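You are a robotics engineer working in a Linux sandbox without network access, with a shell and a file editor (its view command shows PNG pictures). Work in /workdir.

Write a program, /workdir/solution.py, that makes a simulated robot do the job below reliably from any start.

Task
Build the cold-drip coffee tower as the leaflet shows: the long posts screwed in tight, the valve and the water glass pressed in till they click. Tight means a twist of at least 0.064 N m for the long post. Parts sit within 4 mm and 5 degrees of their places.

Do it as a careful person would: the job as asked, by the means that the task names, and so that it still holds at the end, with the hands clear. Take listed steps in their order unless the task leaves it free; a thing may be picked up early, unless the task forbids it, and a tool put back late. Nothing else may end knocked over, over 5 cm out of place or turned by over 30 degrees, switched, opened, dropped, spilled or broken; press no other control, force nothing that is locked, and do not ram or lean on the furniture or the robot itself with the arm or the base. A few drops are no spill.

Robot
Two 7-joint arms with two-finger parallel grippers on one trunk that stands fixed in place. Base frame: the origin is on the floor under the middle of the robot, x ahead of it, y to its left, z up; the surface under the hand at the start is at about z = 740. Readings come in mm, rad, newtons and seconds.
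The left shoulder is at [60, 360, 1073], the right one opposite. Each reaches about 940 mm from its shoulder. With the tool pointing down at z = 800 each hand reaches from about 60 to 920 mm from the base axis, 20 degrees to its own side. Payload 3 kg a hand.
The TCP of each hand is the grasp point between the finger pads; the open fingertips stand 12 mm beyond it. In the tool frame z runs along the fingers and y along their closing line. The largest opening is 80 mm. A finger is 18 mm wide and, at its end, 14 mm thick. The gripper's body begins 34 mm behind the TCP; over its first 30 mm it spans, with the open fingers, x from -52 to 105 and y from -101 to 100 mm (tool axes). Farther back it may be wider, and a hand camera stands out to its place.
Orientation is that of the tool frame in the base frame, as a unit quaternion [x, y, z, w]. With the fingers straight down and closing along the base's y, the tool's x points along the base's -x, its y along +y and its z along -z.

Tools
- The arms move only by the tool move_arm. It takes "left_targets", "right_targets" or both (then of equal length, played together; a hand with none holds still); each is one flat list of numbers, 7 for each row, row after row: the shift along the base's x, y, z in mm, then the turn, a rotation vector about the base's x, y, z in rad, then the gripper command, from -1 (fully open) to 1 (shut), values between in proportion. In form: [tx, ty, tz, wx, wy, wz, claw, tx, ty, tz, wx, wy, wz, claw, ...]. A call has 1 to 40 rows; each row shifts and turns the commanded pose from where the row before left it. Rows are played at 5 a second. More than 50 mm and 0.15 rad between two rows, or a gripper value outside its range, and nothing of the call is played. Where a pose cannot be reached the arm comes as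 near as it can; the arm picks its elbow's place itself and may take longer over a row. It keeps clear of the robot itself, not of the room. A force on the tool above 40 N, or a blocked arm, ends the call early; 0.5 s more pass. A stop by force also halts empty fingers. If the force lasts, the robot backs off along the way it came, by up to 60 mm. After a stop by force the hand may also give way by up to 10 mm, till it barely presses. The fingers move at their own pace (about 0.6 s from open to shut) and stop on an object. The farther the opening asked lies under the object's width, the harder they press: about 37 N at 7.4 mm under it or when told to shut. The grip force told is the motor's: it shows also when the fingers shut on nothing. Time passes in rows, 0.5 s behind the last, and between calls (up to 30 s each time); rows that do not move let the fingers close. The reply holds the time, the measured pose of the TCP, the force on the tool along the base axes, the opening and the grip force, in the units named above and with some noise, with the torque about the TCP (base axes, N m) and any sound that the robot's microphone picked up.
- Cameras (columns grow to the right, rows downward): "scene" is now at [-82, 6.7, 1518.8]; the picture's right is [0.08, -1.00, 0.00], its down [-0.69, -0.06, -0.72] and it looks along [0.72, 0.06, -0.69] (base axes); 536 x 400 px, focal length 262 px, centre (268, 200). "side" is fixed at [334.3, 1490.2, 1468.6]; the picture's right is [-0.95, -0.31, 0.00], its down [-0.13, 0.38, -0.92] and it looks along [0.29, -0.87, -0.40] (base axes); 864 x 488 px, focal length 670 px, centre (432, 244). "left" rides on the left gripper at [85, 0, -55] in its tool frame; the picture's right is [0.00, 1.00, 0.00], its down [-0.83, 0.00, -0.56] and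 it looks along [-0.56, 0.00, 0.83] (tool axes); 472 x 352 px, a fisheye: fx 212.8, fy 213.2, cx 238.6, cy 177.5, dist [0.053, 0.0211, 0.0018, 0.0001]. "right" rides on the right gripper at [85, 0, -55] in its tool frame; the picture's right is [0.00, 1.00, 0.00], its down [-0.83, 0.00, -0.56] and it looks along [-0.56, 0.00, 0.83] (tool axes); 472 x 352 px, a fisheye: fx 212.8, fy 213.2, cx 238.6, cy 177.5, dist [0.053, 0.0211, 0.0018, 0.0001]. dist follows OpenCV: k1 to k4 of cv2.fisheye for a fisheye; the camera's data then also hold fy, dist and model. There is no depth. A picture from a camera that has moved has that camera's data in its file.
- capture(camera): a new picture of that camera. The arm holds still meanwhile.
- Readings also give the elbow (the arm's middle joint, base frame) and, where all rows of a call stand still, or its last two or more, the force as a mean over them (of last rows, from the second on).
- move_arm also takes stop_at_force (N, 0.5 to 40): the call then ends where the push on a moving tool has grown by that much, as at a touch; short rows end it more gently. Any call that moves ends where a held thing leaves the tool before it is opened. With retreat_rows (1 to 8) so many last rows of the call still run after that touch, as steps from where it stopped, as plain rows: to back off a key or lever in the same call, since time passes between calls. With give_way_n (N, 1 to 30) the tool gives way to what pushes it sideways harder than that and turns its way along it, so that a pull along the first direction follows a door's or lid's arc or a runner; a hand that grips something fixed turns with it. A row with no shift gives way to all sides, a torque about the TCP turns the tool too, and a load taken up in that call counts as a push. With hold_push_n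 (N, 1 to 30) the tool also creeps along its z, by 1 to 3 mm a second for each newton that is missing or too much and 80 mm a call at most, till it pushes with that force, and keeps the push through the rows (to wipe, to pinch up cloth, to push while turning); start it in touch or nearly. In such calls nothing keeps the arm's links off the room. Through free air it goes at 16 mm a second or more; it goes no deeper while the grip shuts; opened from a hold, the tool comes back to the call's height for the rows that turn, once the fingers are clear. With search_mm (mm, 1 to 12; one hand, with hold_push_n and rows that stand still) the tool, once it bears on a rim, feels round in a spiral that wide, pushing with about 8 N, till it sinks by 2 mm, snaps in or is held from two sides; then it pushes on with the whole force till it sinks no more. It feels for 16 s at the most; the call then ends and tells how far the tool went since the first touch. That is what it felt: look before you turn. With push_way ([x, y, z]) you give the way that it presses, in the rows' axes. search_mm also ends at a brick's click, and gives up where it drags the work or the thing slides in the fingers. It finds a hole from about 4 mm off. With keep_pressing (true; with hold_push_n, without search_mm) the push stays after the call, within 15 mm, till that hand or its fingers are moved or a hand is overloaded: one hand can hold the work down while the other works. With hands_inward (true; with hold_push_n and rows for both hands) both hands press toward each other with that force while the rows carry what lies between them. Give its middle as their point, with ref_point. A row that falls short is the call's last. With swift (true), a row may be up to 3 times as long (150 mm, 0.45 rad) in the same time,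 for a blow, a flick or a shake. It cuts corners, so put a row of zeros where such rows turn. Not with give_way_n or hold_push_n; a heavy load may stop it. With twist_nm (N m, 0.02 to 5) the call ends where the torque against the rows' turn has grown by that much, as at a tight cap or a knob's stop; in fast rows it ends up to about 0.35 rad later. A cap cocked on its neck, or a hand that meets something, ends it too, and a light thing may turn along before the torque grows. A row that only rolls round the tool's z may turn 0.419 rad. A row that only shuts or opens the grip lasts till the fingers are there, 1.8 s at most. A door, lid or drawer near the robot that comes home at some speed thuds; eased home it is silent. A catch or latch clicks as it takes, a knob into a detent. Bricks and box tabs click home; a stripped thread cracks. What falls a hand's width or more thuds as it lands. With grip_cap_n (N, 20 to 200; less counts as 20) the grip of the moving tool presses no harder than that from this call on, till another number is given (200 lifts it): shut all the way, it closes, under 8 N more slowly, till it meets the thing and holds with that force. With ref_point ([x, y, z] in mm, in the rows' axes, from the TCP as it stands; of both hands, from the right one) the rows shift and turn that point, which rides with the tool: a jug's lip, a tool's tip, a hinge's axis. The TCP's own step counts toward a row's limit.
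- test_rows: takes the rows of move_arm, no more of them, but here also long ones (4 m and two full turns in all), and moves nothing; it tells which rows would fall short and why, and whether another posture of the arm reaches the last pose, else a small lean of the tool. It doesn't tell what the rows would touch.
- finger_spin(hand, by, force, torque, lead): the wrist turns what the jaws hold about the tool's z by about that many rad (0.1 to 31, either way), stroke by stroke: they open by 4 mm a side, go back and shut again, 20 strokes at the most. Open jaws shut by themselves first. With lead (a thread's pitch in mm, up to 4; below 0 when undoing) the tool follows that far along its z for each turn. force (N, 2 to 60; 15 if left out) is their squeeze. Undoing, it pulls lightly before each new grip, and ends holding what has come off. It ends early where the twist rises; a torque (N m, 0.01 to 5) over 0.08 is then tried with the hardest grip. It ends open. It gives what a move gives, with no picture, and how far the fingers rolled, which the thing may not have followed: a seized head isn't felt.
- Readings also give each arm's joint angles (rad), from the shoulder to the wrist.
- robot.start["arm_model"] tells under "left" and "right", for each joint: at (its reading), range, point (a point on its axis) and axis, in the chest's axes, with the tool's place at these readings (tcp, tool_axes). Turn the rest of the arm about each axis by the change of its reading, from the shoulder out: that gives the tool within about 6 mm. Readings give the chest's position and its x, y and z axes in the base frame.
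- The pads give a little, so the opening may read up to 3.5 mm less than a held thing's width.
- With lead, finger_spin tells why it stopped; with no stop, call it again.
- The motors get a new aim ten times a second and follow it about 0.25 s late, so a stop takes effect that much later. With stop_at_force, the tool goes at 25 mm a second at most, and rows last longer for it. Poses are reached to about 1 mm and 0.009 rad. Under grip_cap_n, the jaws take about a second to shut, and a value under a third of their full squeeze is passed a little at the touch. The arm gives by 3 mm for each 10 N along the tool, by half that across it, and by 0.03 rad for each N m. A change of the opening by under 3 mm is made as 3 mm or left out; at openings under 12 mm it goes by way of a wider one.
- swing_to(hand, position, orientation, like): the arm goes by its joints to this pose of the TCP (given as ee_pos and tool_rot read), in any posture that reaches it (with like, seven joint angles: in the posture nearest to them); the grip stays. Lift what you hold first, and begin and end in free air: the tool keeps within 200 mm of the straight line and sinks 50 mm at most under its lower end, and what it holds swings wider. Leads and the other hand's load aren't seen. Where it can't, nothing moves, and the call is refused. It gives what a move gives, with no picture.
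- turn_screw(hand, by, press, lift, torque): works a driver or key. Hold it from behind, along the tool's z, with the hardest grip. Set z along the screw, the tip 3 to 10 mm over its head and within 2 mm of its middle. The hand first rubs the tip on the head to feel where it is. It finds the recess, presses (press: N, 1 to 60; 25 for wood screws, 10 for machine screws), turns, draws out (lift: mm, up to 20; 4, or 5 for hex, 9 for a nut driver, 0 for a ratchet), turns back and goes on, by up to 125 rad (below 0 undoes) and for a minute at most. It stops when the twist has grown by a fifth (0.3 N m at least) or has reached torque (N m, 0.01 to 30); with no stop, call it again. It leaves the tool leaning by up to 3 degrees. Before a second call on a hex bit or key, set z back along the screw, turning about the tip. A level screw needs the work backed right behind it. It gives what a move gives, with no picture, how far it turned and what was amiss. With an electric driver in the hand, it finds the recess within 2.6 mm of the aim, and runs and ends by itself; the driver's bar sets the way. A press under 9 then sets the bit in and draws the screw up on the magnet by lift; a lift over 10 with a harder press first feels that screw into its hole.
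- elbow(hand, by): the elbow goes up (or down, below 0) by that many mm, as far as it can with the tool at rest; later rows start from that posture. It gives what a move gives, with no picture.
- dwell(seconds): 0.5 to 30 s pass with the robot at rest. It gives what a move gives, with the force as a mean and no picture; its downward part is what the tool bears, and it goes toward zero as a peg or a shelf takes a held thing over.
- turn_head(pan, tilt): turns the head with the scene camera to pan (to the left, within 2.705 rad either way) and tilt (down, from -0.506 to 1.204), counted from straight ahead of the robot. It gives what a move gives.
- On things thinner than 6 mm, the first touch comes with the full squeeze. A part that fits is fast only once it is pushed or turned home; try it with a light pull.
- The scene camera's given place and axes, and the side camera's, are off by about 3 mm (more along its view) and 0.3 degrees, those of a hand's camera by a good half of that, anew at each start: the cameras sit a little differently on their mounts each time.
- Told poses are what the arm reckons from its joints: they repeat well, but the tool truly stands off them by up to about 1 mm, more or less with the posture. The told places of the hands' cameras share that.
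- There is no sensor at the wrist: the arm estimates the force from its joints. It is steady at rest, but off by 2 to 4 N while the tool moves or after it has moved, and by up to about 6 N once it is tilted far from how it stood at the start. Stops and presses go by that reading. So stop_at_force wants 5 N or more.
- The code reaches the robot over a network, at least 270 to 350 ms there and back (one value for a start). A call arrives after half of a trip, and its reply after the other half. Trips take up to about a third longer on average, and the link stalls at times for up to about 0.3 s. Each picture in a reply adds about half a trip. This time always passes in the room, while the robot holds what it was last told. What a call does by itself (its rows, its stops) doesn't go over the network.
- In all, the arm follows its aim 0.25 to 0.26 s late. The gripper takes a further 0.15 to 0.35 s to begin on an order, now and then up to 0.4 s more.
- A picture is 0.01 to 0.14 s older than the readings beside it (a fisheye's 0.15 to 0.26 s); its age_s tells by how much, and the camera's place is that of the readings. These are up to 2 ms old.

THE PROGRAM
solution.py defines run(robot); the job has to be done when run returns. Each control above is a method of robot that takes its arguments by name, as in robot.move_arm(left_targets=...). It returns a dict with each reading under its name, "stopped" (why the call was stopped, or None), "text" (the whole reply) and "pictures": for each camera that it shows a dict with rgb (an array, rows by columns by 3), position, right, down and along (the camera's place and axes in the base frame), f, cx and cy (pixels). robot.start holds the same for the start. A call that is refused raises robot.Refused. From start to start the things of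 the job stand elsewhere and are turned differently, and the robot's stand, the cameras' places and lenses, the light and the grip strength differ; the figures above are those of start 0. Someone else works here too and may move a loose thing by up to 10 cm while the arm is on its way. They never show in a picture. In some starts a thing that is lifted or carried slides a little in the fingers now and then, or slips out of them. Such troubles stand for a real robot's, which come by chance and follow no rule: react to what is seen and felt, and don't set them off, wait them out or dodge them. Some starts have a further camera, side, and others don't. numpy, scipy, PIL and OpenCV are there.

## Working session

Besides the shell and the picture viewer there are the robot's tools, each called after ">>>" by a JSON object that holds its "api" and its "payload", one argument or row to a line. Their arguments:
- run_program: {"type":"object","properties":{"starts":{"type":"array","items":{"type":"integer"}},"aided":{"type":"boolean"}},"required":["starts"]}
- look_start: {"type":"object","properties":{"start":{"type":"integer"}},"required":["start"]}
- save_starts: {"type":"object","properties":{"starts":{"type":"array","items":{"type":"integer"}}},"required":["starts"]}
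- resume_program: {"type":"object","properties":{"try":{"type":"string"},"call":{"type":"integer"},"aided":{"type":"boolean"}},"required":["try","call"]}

Start 0 reads:
time: 0.0
left_ee_pos: [275.5, 719.7, 983.1]
left_tool_rot: [0.0, 1.0, -0.001, -0.001]
left_contact_force: [0.0, 0.0, 0.0]
left_moment: [0.0, 0.0, 0.0]
left_finger_gap: 80.1
left_grip_force: 0.2
left_joint angles: [-1.056, -0.257, 0.026, 2.602, 0.009, 0.799, -1.038]
left_elbow: [62.0, 358.0, 1400.1]
right_ee_pos: [628.7, -105.1, 1062.0]
right_tool_rot: [0.0, 1.0, 0.001, 0.0]
right_contact_force: [0.0, 0.0, 0.0]
right_moment: [0.0, 0.0, 0.0]
right_finger_gap: 80.1
right_grip_force: 0.1
right_joint angles: [0.326, 0.236, 0.103, 1.785, -0.026, 1.122, 0.438]
right_elbow: [201.8, -303.1, 1360.9]
chest position: [0.1, -0.1, 1072.9]
chest axes: [[1.0, 0.0, 0.0], [0.0, 1.0, 0.0], [0.0, 0.0, 1.0]]
head pan, tilt: [0.082, 0.764]
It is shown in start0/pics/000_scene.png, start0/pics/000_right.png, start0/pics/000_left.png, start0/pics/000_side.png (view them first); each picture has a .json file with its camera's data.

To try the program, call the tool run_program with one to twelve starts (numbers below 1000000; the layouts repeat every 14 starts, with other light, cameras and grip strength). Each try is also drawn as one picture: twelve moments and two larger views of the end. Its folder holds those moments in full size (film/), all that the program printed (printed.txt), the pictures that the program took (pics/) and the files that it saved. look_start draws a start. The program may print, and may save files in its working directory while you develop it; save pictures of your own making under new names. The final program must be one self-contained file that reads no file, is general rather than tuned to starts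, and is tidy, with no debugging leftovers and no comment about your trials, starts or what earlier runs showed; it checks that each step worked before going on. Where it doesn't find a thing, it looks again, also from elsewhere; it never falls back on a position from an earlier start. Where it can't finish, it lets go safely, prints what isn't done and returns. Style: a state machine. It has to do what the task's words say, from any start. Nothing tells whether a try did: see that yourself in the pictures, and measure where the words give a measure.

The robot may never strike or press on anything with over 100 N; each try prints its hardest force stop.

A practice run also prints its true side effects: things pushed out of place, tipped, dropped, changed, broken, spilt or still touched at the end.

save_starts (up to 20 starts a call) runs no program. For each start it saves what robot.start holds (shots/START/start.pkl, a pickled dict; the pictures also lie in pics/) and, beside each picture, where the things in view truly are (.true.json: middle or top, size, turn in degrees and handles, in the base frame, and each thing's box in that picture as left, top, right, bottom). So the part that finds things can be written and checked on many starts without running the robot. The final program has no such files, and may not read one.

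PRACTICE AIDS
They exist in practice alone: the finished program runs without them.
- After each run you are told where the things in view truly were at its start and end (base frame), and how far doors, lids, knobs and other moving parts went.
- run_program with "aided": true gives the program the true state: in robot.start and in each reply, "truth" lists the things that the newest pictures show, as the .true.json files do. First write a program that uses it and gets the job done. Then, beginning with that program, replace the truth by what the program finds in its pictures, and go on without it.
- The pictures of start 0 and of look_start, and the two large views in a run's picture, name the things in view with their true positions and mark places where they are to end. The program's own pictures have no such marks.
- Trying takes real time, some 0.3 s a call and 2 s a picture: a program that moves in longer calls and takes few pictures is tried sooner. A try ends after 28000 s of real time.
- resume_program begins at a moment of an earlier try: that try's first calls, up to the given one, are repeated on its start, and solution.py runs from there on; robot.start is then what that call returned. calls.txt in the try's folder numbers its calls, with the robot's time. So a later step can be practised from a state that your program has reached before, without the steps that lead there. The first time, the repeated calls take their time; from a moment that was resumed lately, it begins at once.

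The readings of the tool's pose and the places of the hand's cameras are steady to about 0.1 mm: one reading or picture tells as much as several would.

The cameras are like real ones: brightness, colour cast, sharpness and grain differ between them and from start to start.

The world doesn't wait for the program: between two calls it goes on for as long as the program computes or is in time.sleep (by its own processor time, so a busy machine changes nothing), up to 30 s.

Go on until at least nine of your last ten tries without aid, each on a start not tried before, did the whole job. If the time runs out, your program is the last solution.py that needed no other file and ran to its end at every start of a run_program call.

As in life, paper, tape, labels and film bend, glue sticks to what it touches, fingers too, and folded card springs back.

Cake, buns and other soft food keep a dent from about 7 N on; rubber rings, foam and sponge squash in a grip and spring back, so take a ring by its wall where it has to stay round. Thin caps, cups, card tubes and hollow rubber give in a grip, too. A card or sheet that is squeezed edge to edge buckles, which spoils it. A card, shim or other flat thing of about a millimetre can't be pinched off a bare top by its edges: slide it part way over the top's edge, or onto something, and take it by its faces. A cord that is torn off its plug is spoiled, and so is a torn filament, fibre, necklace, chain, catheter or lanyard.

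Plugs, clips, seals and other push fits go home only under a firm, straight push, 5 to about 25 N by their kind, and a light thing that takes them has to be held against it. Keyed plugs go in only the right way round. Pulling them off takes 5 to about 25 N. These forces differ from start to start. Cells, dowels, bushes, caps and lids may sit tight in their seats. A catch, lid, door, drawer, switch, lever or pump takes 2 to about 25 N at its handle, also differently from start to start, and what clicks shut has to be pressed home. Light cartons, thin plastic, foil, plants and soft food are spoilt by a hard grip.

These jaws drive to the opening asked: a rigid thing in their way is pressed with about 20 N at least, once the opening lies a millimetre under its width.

```bash
cd /workdir; ls -laR . | head -50; cat start0/pics/*.json; nproc; free -g; python3 -c "import cv2, numpy, scipy; print(cv2.__version__, numpy.__version__, scipy.__version__)"
```

```text
.:
total 16
drwxr-xr-x  4 agent agent 4096 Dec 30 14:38 .
drwxr-xr-x 22 root  root  4096 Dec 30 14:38 ..
drwxr-xr-x  2 agent agent 4096 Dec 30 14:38 pics
drwxr-xr-x  3 agent agent 4096 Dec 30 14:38 start0

./pics:
total 8
drwxr-xr-x 2 agent agent 4096 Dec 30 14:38 .
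drwxr-xr-x 4 agent agent 4096 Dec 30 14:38 ..

./start0:
total 12
drwxr-xr-x 3 agent agent 4096 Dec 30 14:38 .
drwxr-xr-x 4 agent agent 4096 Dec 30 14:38 ..
drwxr-xr-x 2 agent agent 4096 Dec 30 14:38 pics

./start0/pics:
total 1488
drwxr-xr-x 2 agent agent   4096 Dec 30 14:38 .
drwxr-xr-x 3 agent agent   4096 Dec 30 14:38 ..
-rw-r--r-- 1 agent agent    267 Jan  1  1970 000_left.json
-rw-r--r-- 1 agent agent 245200 Jan  1  1970 000_left.png
-rw-r--r-- 1 agent agent    267 Jan  1  1970 000_right.json
-rw-r--r-- 1 agent agent 283855 Jan  1  1970 000_right.png
-rw-r--r-- 1 agent agent    193 Jan  1  1970 000_scene.json
-rw-r--r-- 1 agent agent 347804 Jan  1  1970 000_scene.png
-rw-r--r-- 1 agent agent    197 Jan  1  1970 000_side.json
-rw-r--r-- 1 agent agent 616100 Jan  1  1970 000_side.png
{"position": [190.5, 720.0, 1039.3], "right": [0.0007, 1.0, -0.0009], "down": [0.827, -0.0001, 0.5623], "along": [0.5623, -0.0012, -0.827], "f": 212.8, "cx": 238.6, "cy": 177.5, "fy": 213.2, "dist": [0.053, 0.0211, 0.0018, 0.0001], "model": "fisheye", "age_s": 0.233}{"position": [544.0, -105.2, 1117.2], "right": [0.0003, 1.0, 0.0013], "down": [0.8266, -0.001, 0.5628], "along": [0.5628, 0.0009, -0.8266], "f": 212.8, "cx": 238.6, "cy": 177.5, "fy": 213.2, "dist": [0.053, 0.0211, 0.0018, 0.0001], "model": "fisheye", "age_s": 0.181}{"position": [-82.0, 6.7, 1518.8], "right": [0.0819, -0.9966, 0.0], "down": [-0.6896, -0.0567, -0.722], "along": [0.7196, 0.0591, -0.6919], "f": 261.9, "cx": 268.0, "cy": 200.0, "age_s": 0.034}{"position": [334.3, 1490.2, 1468.6], "right": [-0.9501, -0.3119, 0.0], "down": [-0.1257, 0.3827, -0.9153], "along": [0.2855, -0.8696, -0.4028], "f": 670.4, "cx": 432.0, "cy": 244.0, "age_s": 0.07}2
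               total        used        free      shared  buff/cache   available
Mem:               3           0           3           0           0           3
Swap:              0           0           0
4.12.0 2.3.5 1.16.1
```

View /workdir/start0/pics/000_scene.png

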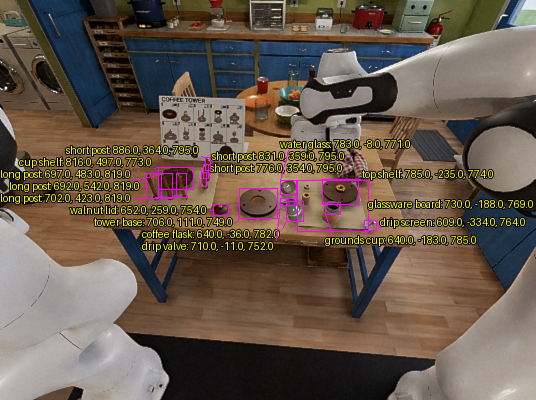

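View /workdir/start0/pics/000_right.png

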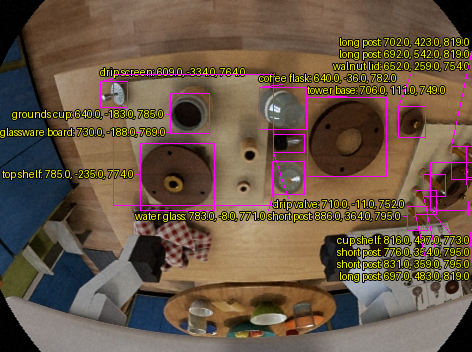

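View /workdir/start0/pics/000_left.png

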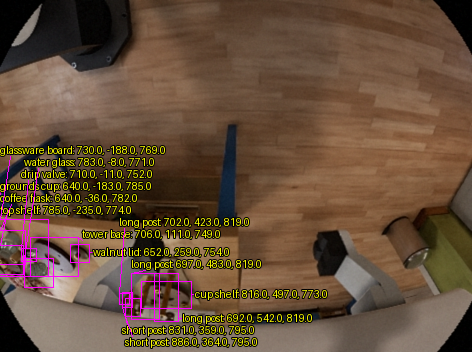

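View /workdir/start0/pics/000_side.png

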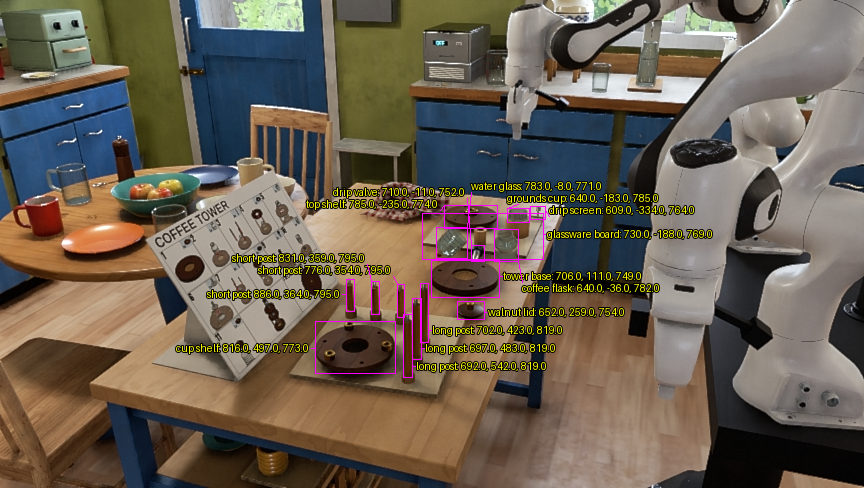

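>>> {"api": "save_starts", "payload": {
  "starts": [0,1,2,3,4,5,6,7,8,9,10,11,12,13]
}}

```text
shots/0: start.pkl, pics/000_scene.true.json, pics/000_right.true.json, pics/000_left.true.json, pics/000_side.true.json
shots/1: start.pkl, pics/000_scene.true.json, pics/000_right.true.json, pics/000_left.true.json, pics/000_side.true.json
shots/2: start.pkl, pics/000_scene.true.json, pics/000_right.true.json, pics/000_left.true.json, pics/000_side.true.json
shots/3: start.pkl, pics/000_scene.true.json, pics/000_right.true.json, pics/000_left.true.json, pics/000_side.true.json
shots/4: start.pkl, pics/000_scene.true.json, pics/000_right.true.json, pics/000_left.true.json, pics/000_side.true.json
shots/5: start.pkl, pics/000_scene.true.json, pics/000_right.true.json, pics/000_left.true.json, pics/000_side.true.json
shots/6: start.pkl, pics/000_scene.true.json, pics/000_right.true.json, pics/000_left.true.json, pics/000_side.true.json
shots/7: start.pkl, pics/000_scene.true.json, pics/000_right.true.json, pics/000_left.true.json, pics/000_side.true.json
shots/8: start.pkl, pics/000_scene.true.json, pics/000_right.true.json, pics/000_left.true.json, pics/000_side.true.json
shots/9: start.pkl, pics/000_scene.true.json, pics/000_right.true.json, pics/000_left.true.json, pics/000_side.true.json
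shots/10: start.pkl, pics/000_scene.true.json, pics/000_right.true.json, pics/000_left.true.json, pics/000_side.true.json
shots/11: start.pkl, pics/000_scene.true.json, pics/000_right.true.json, pics/000_left.true.json, pics/000_side.true.json
shots/12: start.pkl, pics/000_scene.true.json, pics/000_right.true.json, pics/000_left.true.json, pics/000_side.true.json
shots/13: start.pkl, pics/000_scene.true.json, pics/000_right.true.json, pics/000_left.true.json, pics/000_side.true.json
```

```bash
cd /workdir; ls -R shots/0; cat shots/0/pics/000_side.true.json; echo; python3 -c "
import pickle
d=pickle.load(open('shots/0/start.pkl','rb'))
for k,v in d.items():
    if k!='pictures': print(k,':',v)
for k,v in d['pictures'].items(): print(k,{a:(b if a!='rgb' else b.shape) for a,b in v.items()})
"
```

```text
shots/0:
pics
start.pkl

shots/0/pics:
000_left.json
000_left.png
000_left.true.json
000_right.json
000_right.png
000_right.true.json
000_scene.json
000_scene.png
000_scene.true.json
000_side.json
000_side.png
000_side.true.json
{"time_s": 0.0, "things": [{"name": "tower base", "centre": [706.0, 111.0, 749.0], "size": [160.0, 160.0, 18.0], "yaw": -90.0, "tilt": 0, "foot_top_z": [740.0, 758.0], "box": [431, 260, 499, 297]}, {"name": "cup shelf", "centre": [816.0, 497.0, 773.0], "size": [151.0, 152.0, 22.0], "yaw": -85.0, "tilt": 0, "foot_top_z": [762.0, 784.0], "box": [315, 321, 395, 373]}, {"name": "top shelf", "centre": [785.0, -235.0, 774.0], "size": [151.0, 152.0, 24.0], "yaw": -90.0, "tilt": 0, "foot_top_z": [762.0, 786.0], "box": [444, 205, 497, 228]}, {"name": "short post", "centre": [776.0, 354.0, 795.0], "size": [15.0, 15.0, 88.0], "yaw": -85.0, "tilt": 0, "foot_top_z": [751.0, 839.0], "box": [397, 284, 404, 317]}, {"name": "short post", "centre": [831.0, 359.0,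 795.0], "size": [15.0, 15.0, 88.0], "yaw": -85.0, "tilt": 0, "foot_top_z": [751.0, 839.0], "box": [371, 281, 379, 314]}, {"name": "short post", "centre": [886.0, 364.0, 795.0], "size": [15.0, 15.0, 88.0], "yaw": -85.0, "tilt": 0, "foot_top_z": [751.0, 839.0], "box": [346, 279, 354, 311]}, {"name": "coffee flask", "centre": [640.0, -36.0, 782.0], "size": [58.0, 58.0, 72.0], "yaw": 27.0, "tilt": 18, "foot_top_z": [736.0, 829.0], "box": [494, 229, 518, 261]}, {"name": "grounds cup", "centre": [640.0, -183.0, 785.0], "size": [59.0, 59.0, 66.0], "yaw": -90.0, "tilt": 0, "foot_top_z": [752.0, 818.0], "box": [507, 208, 529, 222]}, {"name": "drip screen", "centre": [609.0, -334.0, 764.0], "size": [41.0, 41.0, 34.0], "yaw": 106.0, "tilt": 27, "foot_top_z": [737.0, 790.0], "box": [530, 206, 545, 219]}, {"name": "walnut lid", "centre": [652.0, 259.0, 754.0], "size": [59.0, 59.0, 29.0], "yaw": 118.0, "tilt": 0, "foot_top_z": [740.0, 769.0], "box": [457, 301, 484, 319]}, {"name": "long post", "centre": [692.0, 542.0, 819.0], "size": [15.0, 15.0, 136.0], "yaw": -85.0, "tilt": 0, "foot_top_z": [751.0, 887.0], "box": [403, 314, 412, 377]}, {"name": "long post", "centre": [697.0, 483.0, 819.0], "size": [15.0, 15.0, 136.0], "yaw": -85.0, "tilt": 0, "foot_top_z": [751.0, 887.0], "box": [412, 298, 421, 359]}, {"name": "long post", "centre": [702.0, 423.0, 819.0], "size": [15.0, 15.0, 136.0], "yaw": -85.0, "tilt": 0, "foot_top_z": [751.0, 887.0], "box": [420, 283, 428, 342]}, {"name": "drip valve", "centre": [710.0, -11.0, 752.0], "size": [30.0, 30.0, 56.0], "yaw": 164.0, "tilt": 75, "foot_top_z": [724.0, 779.0], "box": [471, 245, 484, 261]}, {"name": "water glass", "centre": [783.0, -8.0, 771.0], "size": [58.0, 58.0, 79.0], "yaw": 104.0, "tilt": 43, "foot_top_z": [719.0, 824.0], "box": [436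, 227, 467, 258]}, {"name": "glassware board", "centre": [730.0, -188.0, 769.0], "size": [270.0, 280.0, 58.0], "yaw": -90.0, "tilt": 0, "foot_top_z": [740.0, 798.0], "box": [422, 213, 543, 259]}]}
stopped : None
text : time: 0.0
left_ee_pos: [275.5, 719.7, 983.1]
left_tool_rot: [0.0, 1.0, -0.001, -0.001]
left_contact_force: [0.0, 0.0, 0.0]
left_moment: [0.0, 0.0, 0.0]
left_finger_gap: 80.1
left_grip_force: 0.2
left_joint angles: [-1.056, -0.257, 0.026, 2.602, 0.009, 0.799, -1.038]
left_elbow: [62.0, 358.0, 1400.1]
right_ee_pos: [628.7, -105.1, 1062.0]
right_tool_rot: [0.0, 1.0, 0.001, 0.0]
right_contact_force: [0.0, 0.0, 0.0]
right_moment: [0.0, 0.0, 0.0]
right_finger_gap: 80.1
right_grip_force: 0.1
right_joint angles: [0.326, 0.236, 0.103, 1.785, -0.026, 1.122, 0.438]
right_elbow: [201.8, -303.1, 1360.9]
chest position: [0.1, -0.1, 1072.9]
chest axes: [[1.0, 0.0, 0.0], [0.0, 1.0, 0.0], [0.0, 0.0, 1.0]]
head pan, tilt: [0.082, 0.764]
time : 0.0
left_ee_pos : [275.5, 719.7, 983.1]
left_tool_rot : [0.0, 1.0, -0.001, -0.001]
left_contact_force : [0.0, 0.0, 0.0]
left_moment : [0.0, 0.0, 0.0]
left_finger_gap : 80.1
left_grip_force : 0.2
left_joint angles : [-1.056, -0.257, 0.026, 2.602, 0.009, 0.799, -1.038]
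left_elbow : [62.0, 358.0, 1400.1]
right_ee_pos : [628.7, -105.1, 1062.0]
right_tool_rot : [0.0, 1.0, 0.001, 0.0]
right_contact_force : [0.0, 0.0, 0.0]
right_moment : [0.0, 0.0, 0.0]
right_finger_gap : 80.1
right_grip_force : 0.1
right_joint angles : [0.326, 0.236, 0.103, 1.785, -0.026, 1.122, 0.438]
right_elbow : [201.8, -303.1, 1360.9]
chest position : [0.1, -0.1, 1072.9]
chest axes : [[1.0, 0.0, 0.0], [0.0, 1.0, 0.0], [0.0, 0.0, 1.0]]
head pan, tilt : [0.082, 0.764]
arm_model : {'left': {'at': [-1.05592, -0.25709, 0.02566, 2.60176, 0.00855, 0.79866, -1.03795], 'range': [[-2.86234, 2.86234], [-1.72788, 1.72788], [-2.86234, 2.86234], [0.10472, 3.03687], [-2.86234, 2.86234], [-0.57596, 3.12414], [-3.64774, 2.07694]], 'point': [[60.0, 360.0, 0.0], [60.0, 360.0, 0.0], [20.4, 290.0, 305.6], [61.5, 358.4, 326.6], [231.1, 644.2, 117.2], [231.1, 644.2, 117.2], [275.7, 719.8, 10.0]], 'axis': [[0.0, 0.0, -1.0], [-0.8704, 0.4924, 0.0], [0.1252, 0.2214, -0.9671], [-0.8579, 0.5138, 0.0065], [-0.3636, -0.6159, 0.699], [-0.8609, 0.5087, 0.0004], [0.0012, 0.0013, 1.0]], 'slides': [False, False, False, False, False, False, False], 'tcp': [275.6, 719.7, -90.0], 'tool_axes': [[-1.0, 0.0008, 0.0012], [0.0007, 1.0, -0.0013], [-0.0012, -0.0013, -1.0]]}, 'right': {'at': [0.32655, 0.23475, 0.10332, 1.786, -0.02548, 1.12207, 0.43843], 'range': [[-2.86234, 2.86234], [-1.72788, 1.72788], [-2.86234, 2.86234], [0.10472, 3.03687], [-2.86234, 2.86234], [-0.57596, 3.12414], [-3.64774, 2.07694]], 'point': [[60.0, -360.0, 0.0], [60.0, -360.0, 0.0], [129.6, -336.4, 307.3], [202.5, -302.8, 288.2], [549.0, -142.6, 196.0], [549.0, -142.6, 196.0], [628.7, -105.2, 89.0]], 'axis': [[0.0, 0.0, 1.0], [-0.3208, 0.9472, 0.0], [0.2203, 0.0746, 0.9726], [-0.4141, 0.9099, 0.024], [0.8158, 0.3827, -0.4337], [-0.4243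, 0.9055, 0.001], [-0.0003, 0.001, -1.0]], 'slides': [False, False, False, False, False, False, False], 'tcp': [628.7, -105.1, -11.0], 'tool_axes': [[-1.0, 0.0002, 0.0003], [0.0002, 1.0, 0.001], [-0.0003, 0.001, -1.0]]}}
scene {'position': array([ -82. ,    6.7, 1518.8]), 'right': array([ 0.0819, -0.9966,  0.    ]), 'down': array([-0.6896, -0.0567, -0.722 ]), 'along': array([ 0.7196,  0.0591, -0.6919]), 'f': 261.9, 'cx': 268.0, 'cy': 200.0, 'age_s': 0.034, 'rgb': (400, 536, 3)}
right {'position': array([ 544. , -105.2, 1117.2]), 'right': array([3.0e-04, 1.0e+00, 1.3e-03]), 'down': array([ 0.8266, -0.001 ,  0.5628]), 'along': array([ 0.5628,  0.0009, -0.8266]), 'f': 212.8, 'cx': 238.6, 'cy': 177.5, 'fy': 213.2, 'dist': array([0.053 , 0.0211, 0.0018, 0.0001]), 'model': 'fisheye', 'age_s': 0.181, 'rgb': (352, 472, 3)}
left {'position': array([ 190.5,  720. , 1039.3]), 'right': array([ 7.e-04,  1.e+00, -9.e-04]), 'down': array([ 8.270e-01, -1.000e-04,  5.623e-01]), 'along': array([ 0.5623, -0.0012, -0.827 ]), 'f': 212.8, 'cx': 238.6, 'cy': 177.5, 'fy': 213.2, 'dist': array([0.053 , 0.0211, 0.0018, 0.0001]), 'model': 'fisheye', 'age_s': 0.233, 'rgb': (352, 472, 3)}
side {'position': array([ 334.3, 1490.2, 1468.6]), 'right': array([-0.9501, -0.3119,  0.    ]), 'down': array([-0.1257,  0.3827, -0.9153]), 'along': array([ 0.2855, -0.8696, -0.4028]), 'f': 670.4, 'cx': 432.0, 'cy': 244.0, 'age_s': 0.07, 'rgb': (488, 864, 3)}
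```

```bash
cd /workdir; mkdir -p v; python3 -c "
from PIL import Image
im=Image.open('shots/0/pics/000_side.png'); im.crop((140,160,560,420)).resize((1680,1040),Image.LANCZOS).save('v/a.png')
im=Image.open('shots/0/pics/000_scene.png'); im.crop((130,80,400,250)).resize((1620,1020),Image.LANCZOS).save('v/b.png')
im=Image.open('shots/0/pics/000_right.png'); im.resize((1416,1056),Image.LANCZOS).save('v/c.png')
"
python3 -c "
import json,glob
for s in range(14):
    T={}
    for c in ['side','scene','right','left']:
        try: d=json.load(open(f'shots/{s}/pics/000_{c}.true.json'))
        except: continue
        for t in d['things']:
            T[(t['name'],tuple(t['centre']))]=t
    print('---',s)
    for k,t in sorted(T.items()): print(t['name'],t['centre'],t['size'],t['yaw'],t['tilt'],t['foot_top_z'], {a:b for a,b in t.items() if a not in ('name','centre','size','yaw','tilt','foot_top_z','box')})
" | head -150
```

```text
--- 0
coffee flask [640.0, -36.0, 782.0] [58.0, 58.0, 72.0] 27.0 18 [736.0, 829.0] {}
cup shelf [816.0, 497.0, 773.0] [151.0, 152.0, 22.0] -85.0 0 [762.0, 784.0] {}
drip screen [609.0, -334.0, 764.0] [41.0, 41.0, 34.0] 106.0 27 [737.0, 790.0] {}
drip valve [710.0, -11.0, 752.0] [30.0, 30.0, 56.0] 164.0 75 [724.0, 779.0] {}
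glassware board [730.0, -188.0, 769.0] [270.0, 280.0, 58.0] -90.0 0 [740.0, 798.0] {}
grounds cup [640.0, -183.0, 785.0] [59.0, 59.0, 66.0] -90.0 0 [752.0, 818.0] {}
long post [692.0, 542.0, 819.0] [15.0, 15.0, 136.0] -85.0 0 [751.0, 887.0] {}
long post [697.0, 483.0, 819.0] [15.0, 15.0, 136.0] -85.0 0 [751.0, 887.0] {}
long post [702.0, 423.0, 819.0] [15.0, 15.0, 136.0] -85.0 0 [751.0, 887.0] {}
short post [776.0, 354.0, 795.0] [15.0, 15.0, 88.0] -85.0 0 [751.0, 839.0] {}
short post [831.0, 359.0, 795.0] [15.0, 15.0, 88.0] -85.0 0 [751.0, 839.0] {}
short post [886.0, 364.0, 795.0] [15.0, 15.0, 88.0] -85.0 0 [751.0, 839.0] {}
top shelf [785.0, -235.0, 774.0] [151.0, 152.0, 24.0] -90.0 0 [762.0, 786.0] {}
tower base [706.0, 111.0, 749.0] [160.0, 160.0, 18.0] -90.0 0 [740.0, 758.0] {}
walnut lid [652.0, 259.0, 754.0] [59.0, 59.0, 29.0] 118.0 0 [740.0, 769.0] {}
water glass [783.0, -8.0, 771.0] [58.0, 58.0, 79.0] 104.0 43 [719.0, 824.0] {}
--- 1
coffee flask [654.0, -169.0, 786.0] [58.0, 58.0, 72.0] 83.0 0 [750.0, 822.0] {}
cup shelf [768.0, 442.0, 773.0] [151.0, 152.0, 22.0] -85.0 0 [762.0, 784.0] {}
drip screen [592.0, -339.0, 767.0] [41.0, 41.0, 34.0] 87.0 0 [750.0, 784.0] {}
drip valve [774.0, -62.0, 752.0] [30.0, 30.0, 56.0] -172.0 75 [726.0, 777.0] {}
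grounds cup [618.0, -439.0, 773.0] [59.0, 59.0, 66.0] 69.0 0 [740.0, 806.0] {}
long post [643.0, 487.0, 819.0] [15.0, 15.0, 136.0] -85.0 0 [751.0, 887.0] {}
long post [649.0, 428.0, 819.0] [15.0, 15.0, 136.0] -85.0 0 [751.0, 887.0] {}
long post [654.0, 368.0, 819.0] [15.0, 15.0, 136.0] -85.0 0 [751.0, 887.0] {}
post board [733.0, 390.0, 754.0] [270.0, 280.0, 28.0] -85.0 0 [740.0, 768.0] {}
short post [729.0, 299.0, 795.0] [15.0, 15.0, 88.0] -85.0 0 [751.0, 839.0] {}
short post [784.0, 304.0, 795.0] [15.0, 15.0, 88.0] -85.0 0 [751.0, 839.0] {}
short post [838.0, 309.0, 795.0] [15.0, 15.0, 88.0] -85.0 0 [751.0, 839.0] {}
top shelf [766.0, -318.0, 774.0] [151.0, 152.0, 24.0] -90.0 0 [762.0, 786.0] {}
tower base [734.0, 75.0, 749.0] [160.0, 160.0, 18.0] -100.0 0 [740.0, 758.0] {}
walnut lid [648.0, 226.0, 760.0] [59.0, 59.0, 29.0] 112.0 14 [736.0, 783.0] {}
water glass [923.0, -144.0, 769.0] [58.0, 58.0, 79.0] -33.0 90 [740.0, 798.0] {}
--- 2
coffee flask [722.0, -136.0, 782.0] [58.0, 58.0, 72.0] 94.0 17 [739.0, 825.0] {}
cup shelf [850.0, 377.0, 773.0] [151.0, 152.0, 22.0] -88.0 0 [762.0, 784.0] {}
drip screen [738.0, -436.0, 764.0] [41.0, 41.0, 34.0] -19.0 26 [736.0, 791.0] {}
drip valve [899.0, -224.0, 762.0] [30.0, 30.0, 56.0] -110.0 75 [736.0, 787.0] {}
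glassware board [812.0, -282.0, 769.0] [270.0, 280.0, 58.0] -85.0 0 [740.0, 798.0] {}
grounds cup [625.0, -263.0, 767.0] [59.0, 59.0, 66.0] 101.0 80 [721.0, 813.0] {}
long post [729.0, 430.0, 819.0] [15.0, 15.0, 136.0] -88.0 0 [751.0, 887.0] {}
long post [730.0, 370.0, 819.0] [15.0, 15.0, 136.0] -88.0 0 [751.0, 887.0] {}
long post [732.0, 310.0, 819.0] [15.0, 15.0, 136.0] -88.0 0 [751.0, 887.0] {}
short post [802.0, 237.0, 795.0] [15.0, 15.0, 88.0] -88.0 0 [751.0, 839.0] {}
short post [857.0, 239.0, 795.0] [15.0, 15.0, 88.0] -88.0 0 [751.0, 839.0] {}
short post [912.0, 240.0, 795.0] [15.0, 15.0, 88.0] -88.0 0 [751.0, 839.0] {}
top shelf [871.0, -324.0, 774.0] [151.0, 152.0, 24.0] -85.0 0 [762.0, 786.0] {}
tower base [777.0, 51.0, 749.0] [160.0, 160.0, 18.0] -70.0 0 [740.0, 758.0] {}
walnut lid [745.0, 204.0, 764.0] [59.0, 59.0, 29.0] 99.0 0 [750.0, 779.0] {}
water glass [792.0, -117.0, 771.0] [58.0, 58.0, 79.0] 66.0 43 [715.0, 828.0] {}
--- 3
coffee flask [599.0, -23.0, 782.0] [58.0, 58.0, 72.0] 166.0 16 [736.0, 828.0] {}
cup shelf [812.0, 469.0, 773.0] [151.0, 152.0, 22.0] -93.0 0 [762.0, 784.0] {}
drip screen [661.0, -365.0, 757.0] [41.0, 41.0, 34.0] 74.0 0 [740.0, 774.0] {}
drip valve [577.0, 120.0, 752.0] [30.0, 30.0, 56.0] -148.0 75 [728.0, 775.0] {}
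glassware board [748.0, -177.0, 769.0] [270.0, 280.0, 58.0] -92.0 0 [740.0, 798.0] {}
grounds cup [620.0, -234.0, 783.0] [59.0, 59.0, 66.0] 85.0 0 [750.0, 816.0] {}
long post [689.0, 411.0, 819.0] [15.0, 15.0, 136.0] -93.0 0 [751.0, 887.0] {}
long post [692.0, 470.0, 819.0] [15.0, 15.0, 136.0] -93.0 0 [751.0, 887.0] {}
long post [694.0, 530.0, 819.0] [15.0, 15.0, 136.0] -93.0 0 [751.0, 887.0] {}
short post [754.0, 333.0, 795.0] [15.0, 15.0, 88.0] -93.0 0 [751.0, 839.0] {}
short post [809.0, 330.0, 795.0] [15.0, 15.0, 88.0] -93.0 0 [751.0, 839.0] {}
short post [863.0, 328.0, 795.0] [15.0, 15.0, 88.0] -93.0 0 [751.0, 839.0] {}
top shelf [802.0, -226.0, 774.0] [151.0, 152.0, 24.0] -92.0 0 [762.0, 786.0] {}
tower base [735.0, 122.0, 749.0] [160.0, 160.0, 18.0] -102.0 0 [740.0, 758.0] {}
walnut lid [889.0, 264.0, 760.0] [59.0, 59.0, 29.0] -26.0 16 [735.0, 785.0] {}
water glass [810.0, -47.0, 779.0] [58.0, 58.0, 79.0] -75.0 90 [750.0, 808.0] {}
--- 4
coffee flask [604.0, -113.0, 786.0] [58.0, 58.0, 72.0] 139.0 0 [750.0, 822.0] {}
cup shelf [795.0, 406.0, 773.0] [151.0, 152.0, 22.0] -105.0 0 [762.0, 784.0] {}
drip screen [560.0, -306.0, 761.0] [41.0, 41.0, 34.0] -23.0 18 [737.0, 786.0] {}
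drip valve [559.0, 29.0, 752.0] [30.0, 30.0, 56.0] 146.0 75 [724.0, 779.0] {}
glassware board [726.0, -246.0, 769.0] [270.0, 280.0, 58.0] -94.0 0 [740.0, 798.0] {}
grounds cup [636.0, -235.0, 785.0] [59.0, 59.0, 66.0] -94.0 0 [752.0, 818.0] {}
long post [662.0, 377.0, 819.0] [15.0, 15.0, 136.0] -105.0 0 [751.0, 887.0] {}
long post [678.0, 435.0, 819.0] [15.0, 15.0, 136.0] -105.0 0 [751.0, 887.0] {}
long post [694.0, 492.0, 819.0] [15.0, 15.0, 136.0] -105.0 0 [751.0, 887.0] {}
short post [708.0, 286.0, 795.0] [15.0, 15.0, 88.0] -105.0 0 [751.0, 839.0] {}
short post [761.0, 272.0, 795.0] [15.0, 15.0, 88.0] -105.0 0 [751.0, 839.0] {}
short post [814.0, 257.0, 795.0] [15.0, 15.0, 88.0] -105.0 0 [751.0, 839.0] {}
top shelf [777.0, -297.0, 774.0] [151.0, 152.0, 24.0] -94.0 0 [762.0, 786.0] {}
tower base [728.0, 60.0, 749.0] [160.0, 160.0, 18.0] -72.0 0 [740.0, 758.0] {}
walnut lid [756.0, 210.0, 760.0] [59.0, 59.0, 29.0] -10.0 17 [737.0, 784.0] {}
water glass [906.0, -176.0, 769.0] [58.0, 58.0, 79.0] -87.0 90 [740.0, 798.0] {}
--- 5
coffee flask [697.0, -160.0, 786.0] [58.0, 58.0, 72.0] -97.0 0 [750.0, 822.0] {}
cup shelf [800.0, 376.0, 773.0] [151.0, 152.0, 22.0] -89.0 0 [762.0, 784.0] {}
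drip screen [643.0, -333.0, 767.0] [41.0, 41.0, 34.0] -74.0 0 [750.0, 784.0] {}
drip valve [828.0, -235.0, 762.0] [30.0, 30.0, 56.0] 56.0 75 [736.0, 787.0] {}
grounds cup [687.0, -273.0, 785.0] [59.0, 59.0, 66.0] -110.0 0 [752.0, 818.0] {}
long post [679.0, 431.0, 819.0] [15.0, 15.0, 136.0] -89.0 0 [751.0, 887.0] {}
long post [680.0, 371.0, 819.0] [15.0, 15.0, 136.0] -89.0 0 [751.0, 887.0] {}
long post [681.0, 311.0, 819.0] [15.0, 15.0, 136.0] -89.0 0 [751.0, 887.0] {}
post board [761.0, 327.0, 754.0] [270.0, 280.0, 28.0] -89.0 0 [740.0, 768.0] {}
short post [750.0, 237.0, 795.0] [15.0, 15.0, 88.0] -89.0 0 [751.0, 839.0] {}
short post [805.0, 238.0, 795.0] [15.0, 15.0, 88.0] -89.0 0 [751.0, 839.0] {}
short post [860.0, 239.0, 795.0] [15.0, 15.0, 88.0] -89.0 0 [751.0, 839.0] {}
top shelf [805.0, -372.0, 774.0] [151.0, 152.0, 24.0] -110.0 0 [762.0, 786.0] {}
tower base [706.0, 3.0, 749.0] [160.0, 160.0, 18.0] -67.0 0 [740.0, 758.0] {}
walnut lid [602.0, 164.0, 754.0] [59.0, 59.0, 29.0] -115.0 0 [740.0, 769.0] {}
water glass [897.0, -151.0, 771.0] [58.0, 58.0, 79.0] -32.0 43 [720.0, 823.0] {}
--- 6
coffee flask [582.0, 2.0, 776.0] [58.0, 58.0, 72.0] -103.0 0 [740.0, 812.0] {}
cup shelf [794.0, 425.0, 773.0] [151.0, 152.0, 22.0] -91.0 0 [762.0, 784.0] {}
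drip screen [686.0, -294.0, 767.0] [41.0, 41.0, 34.0] -159.0 0 [750.0, 784.0] {}
drip valve [623.0, -81.0, 754.0] [30.0, 30.0, 56.0] 173.0 87 [735.0, 773.0] {}
grounds cup [659.0, -230.0, 785.0] [59.0, 59.0, 66.0] -82.0 0 [752.0, 818.0] {}
long post [673.0, 363.0, 819.0] [15.0, 15.0, 136.0] -91.0 0 [751.0, 887.0] {}
long post [674.0, 423.0, 819.0] [15.0, 15.0, 136.0] -91.0 0 [751.0, 887.0] {}
long post [675.0, 483.0, 819.0] [15.0, 15.0, 136.0] -91.0 0 [751.0, 887.0] {}
post board [753.0, 377.0, 754.0] [270.0, 280.0, 28.0] -91.0 0 [740.0, 768.0] {}
short post [740.0, 287.0, 795.0] [15.0, 15.0, 88.0] -91.0 0 [751.0, 839.0] {}
short post [795.0, 286.0, 795.0] [15.0, 15.0, 88.0] -91.0 0 [751.0, 839.0] {}
short post [850.0, 286.0, 795.0] [15.0, 15.0, 88.0] -91.0 0 [751.0, 839.0] {}
top shelf [810.0, -261.0, 774.0] [151.0, 152.0, 24.0] -82.0 0 [762.0, 786.0] {}
tower base [739.0, 76.0, 749.0] [160.0, 160.0, 18.0] -83.0 0 [740.0, 758.0] {}
walnut lid [624.0, 223.0, 760.0] [59.0, 59.0, 29.0] -40.0 14 [735.0, 784.0] {}
water glass [780.0, -134.0, 779.0] [58.0, 58.0, 79.0] 25.0 90 [750.0, 808.0] {}
--- 7
coffee flask [627.0, -137.0, 782.0] [58.0, 58.0, 72.0] -22.0 17 [737.0, 826.0] {}
cup shelf [802.0, 433.0, 773.0] [151.0, 152.0, 22.0] -86.0 0 [762.0, 784.0] {}
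drip screen [612.0, -209.0, 757.0] [41.0, 41.0, 34.0] 160.0 0 [740.0, 774.0] {}
drip valve [594.0, 56.0, 752.0] [30.0, 30.0, 56.0] 136.0 75 [726.0, 777.0] {}
grounds cup [661.0, -403.0, 773.0] [59.0, 59.0, 66.0] 23.0 0 [740.0, 806.0] {}
long post [679.0, 480.0, 819.0] [15.0, 15.0, 136.0] -86.0 0 [751.0, 887.0] {}
long post [683.0, 420.0, 819.0] [15.0, 15.0, 136.0] -86.0 0 [751.0, 887.0] {}
long post [687.0, 361.0, 819.0] [15.0, 15.0, 136.0] -86.0 0 [751.0, 887.0] {}
post board [766.0, 381.0, 754.0] [270.0, 280.0, 28.0] -86.0 0 [740.0, 768.0] {}
short post [761.0, 291.0, 795.0] [15.0, 15.0, 88.0] -86.0 0 [751.0, 839.0] {}
short post [816.0, 295.0, 795.0] [15.0, 15.0, 88.0] -86.0 0 [751.0, 839.0] {}
short post [870.0, 299.0, 795.0] [15.0, 15.0, 88.0] -86.0 0 [751.0, 839.0] {}
top shelf [821.0, -306.0, 774.0] [151.0, 152.0, 24.0] -97.0 0 [762.0, 786.0] {}
tower base [728.0, 77.0, 749.0] [160.0, 160.0, 18.0] -80.0 0 [740.0, 758.0] {}
walnut lid [887.0, 237.0, 760.0] [59.0, 59.0, 29.0] -164.0 16 [736.0, 783.0] {}
water glass [911.0, 77.0, 769.0] [58.0, 58.0, 79.0] -116.0 90 [740.0, 798.0] {}
--- 8
coffee flask [672.0, -202.0, 786.0] [58.0, 58.0, 72.0] -34.0 0 [750.0, 822.0] {}
cup shelf [803.0, 386.0, 773.0] [151.0, 152.0, 22.0] -90.0 0 [762.0, 784.0] {}
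drip screen [615.0, -343.0, 767.0] [41.0, 41.0, 34.0] -99.0 0 [750.0, 784.0] {}
drip valve [616.0, -106.0, 752.0] [30.0, 30.0, 56.0] 36.0 75 [729.0, 774.0] {}
grounds cup [676.0, -290.0, 785.0] [59.0, 59.0, 66.0] -102.0 0 [752.0, 818.0] {}
long post [683.0, 322.0, 819.0] [15.0, 15.0, 136.0] -90.0 0 [751.0, 887.0] {}
long post [683.0, 382.0, 819.0] [15.0, 15.0, 136.0] -90.0 0 [751.0, 887.0] {}
long post [683.0, 442.0, 819.0] [15.0, 15.0, 136.0] -90.0 0 [751.0, 887.0] {}
post board [763.0, 337.0, 754.0] [270.0, 280.0, 28.0] -90.0 0 [740.0, 768.0] {}
short post [751.0, 247.0, 795.0] [15.0, 15.0, 88.0] -90.0 0 [751.0, 839.0] {}
short post [806.0, 247.0, 795.0] [15.0, 15.0, 88.0] -90.0 0 [751.0, 839.0] {}
short post [861.0, 247.0, 795.0] [15.0, 15.0, 88.0] -90.0 0 [751.0, 839.0] {}
top shelf [806.0, -372.0, 774.0] [151.0, 152.0, 24.0] -102.0 0 [762.0, 786.0] {}Exception ignored on flushing sys.stdout:
BrokenPipeError: [Errno 32] Broken pipe
```

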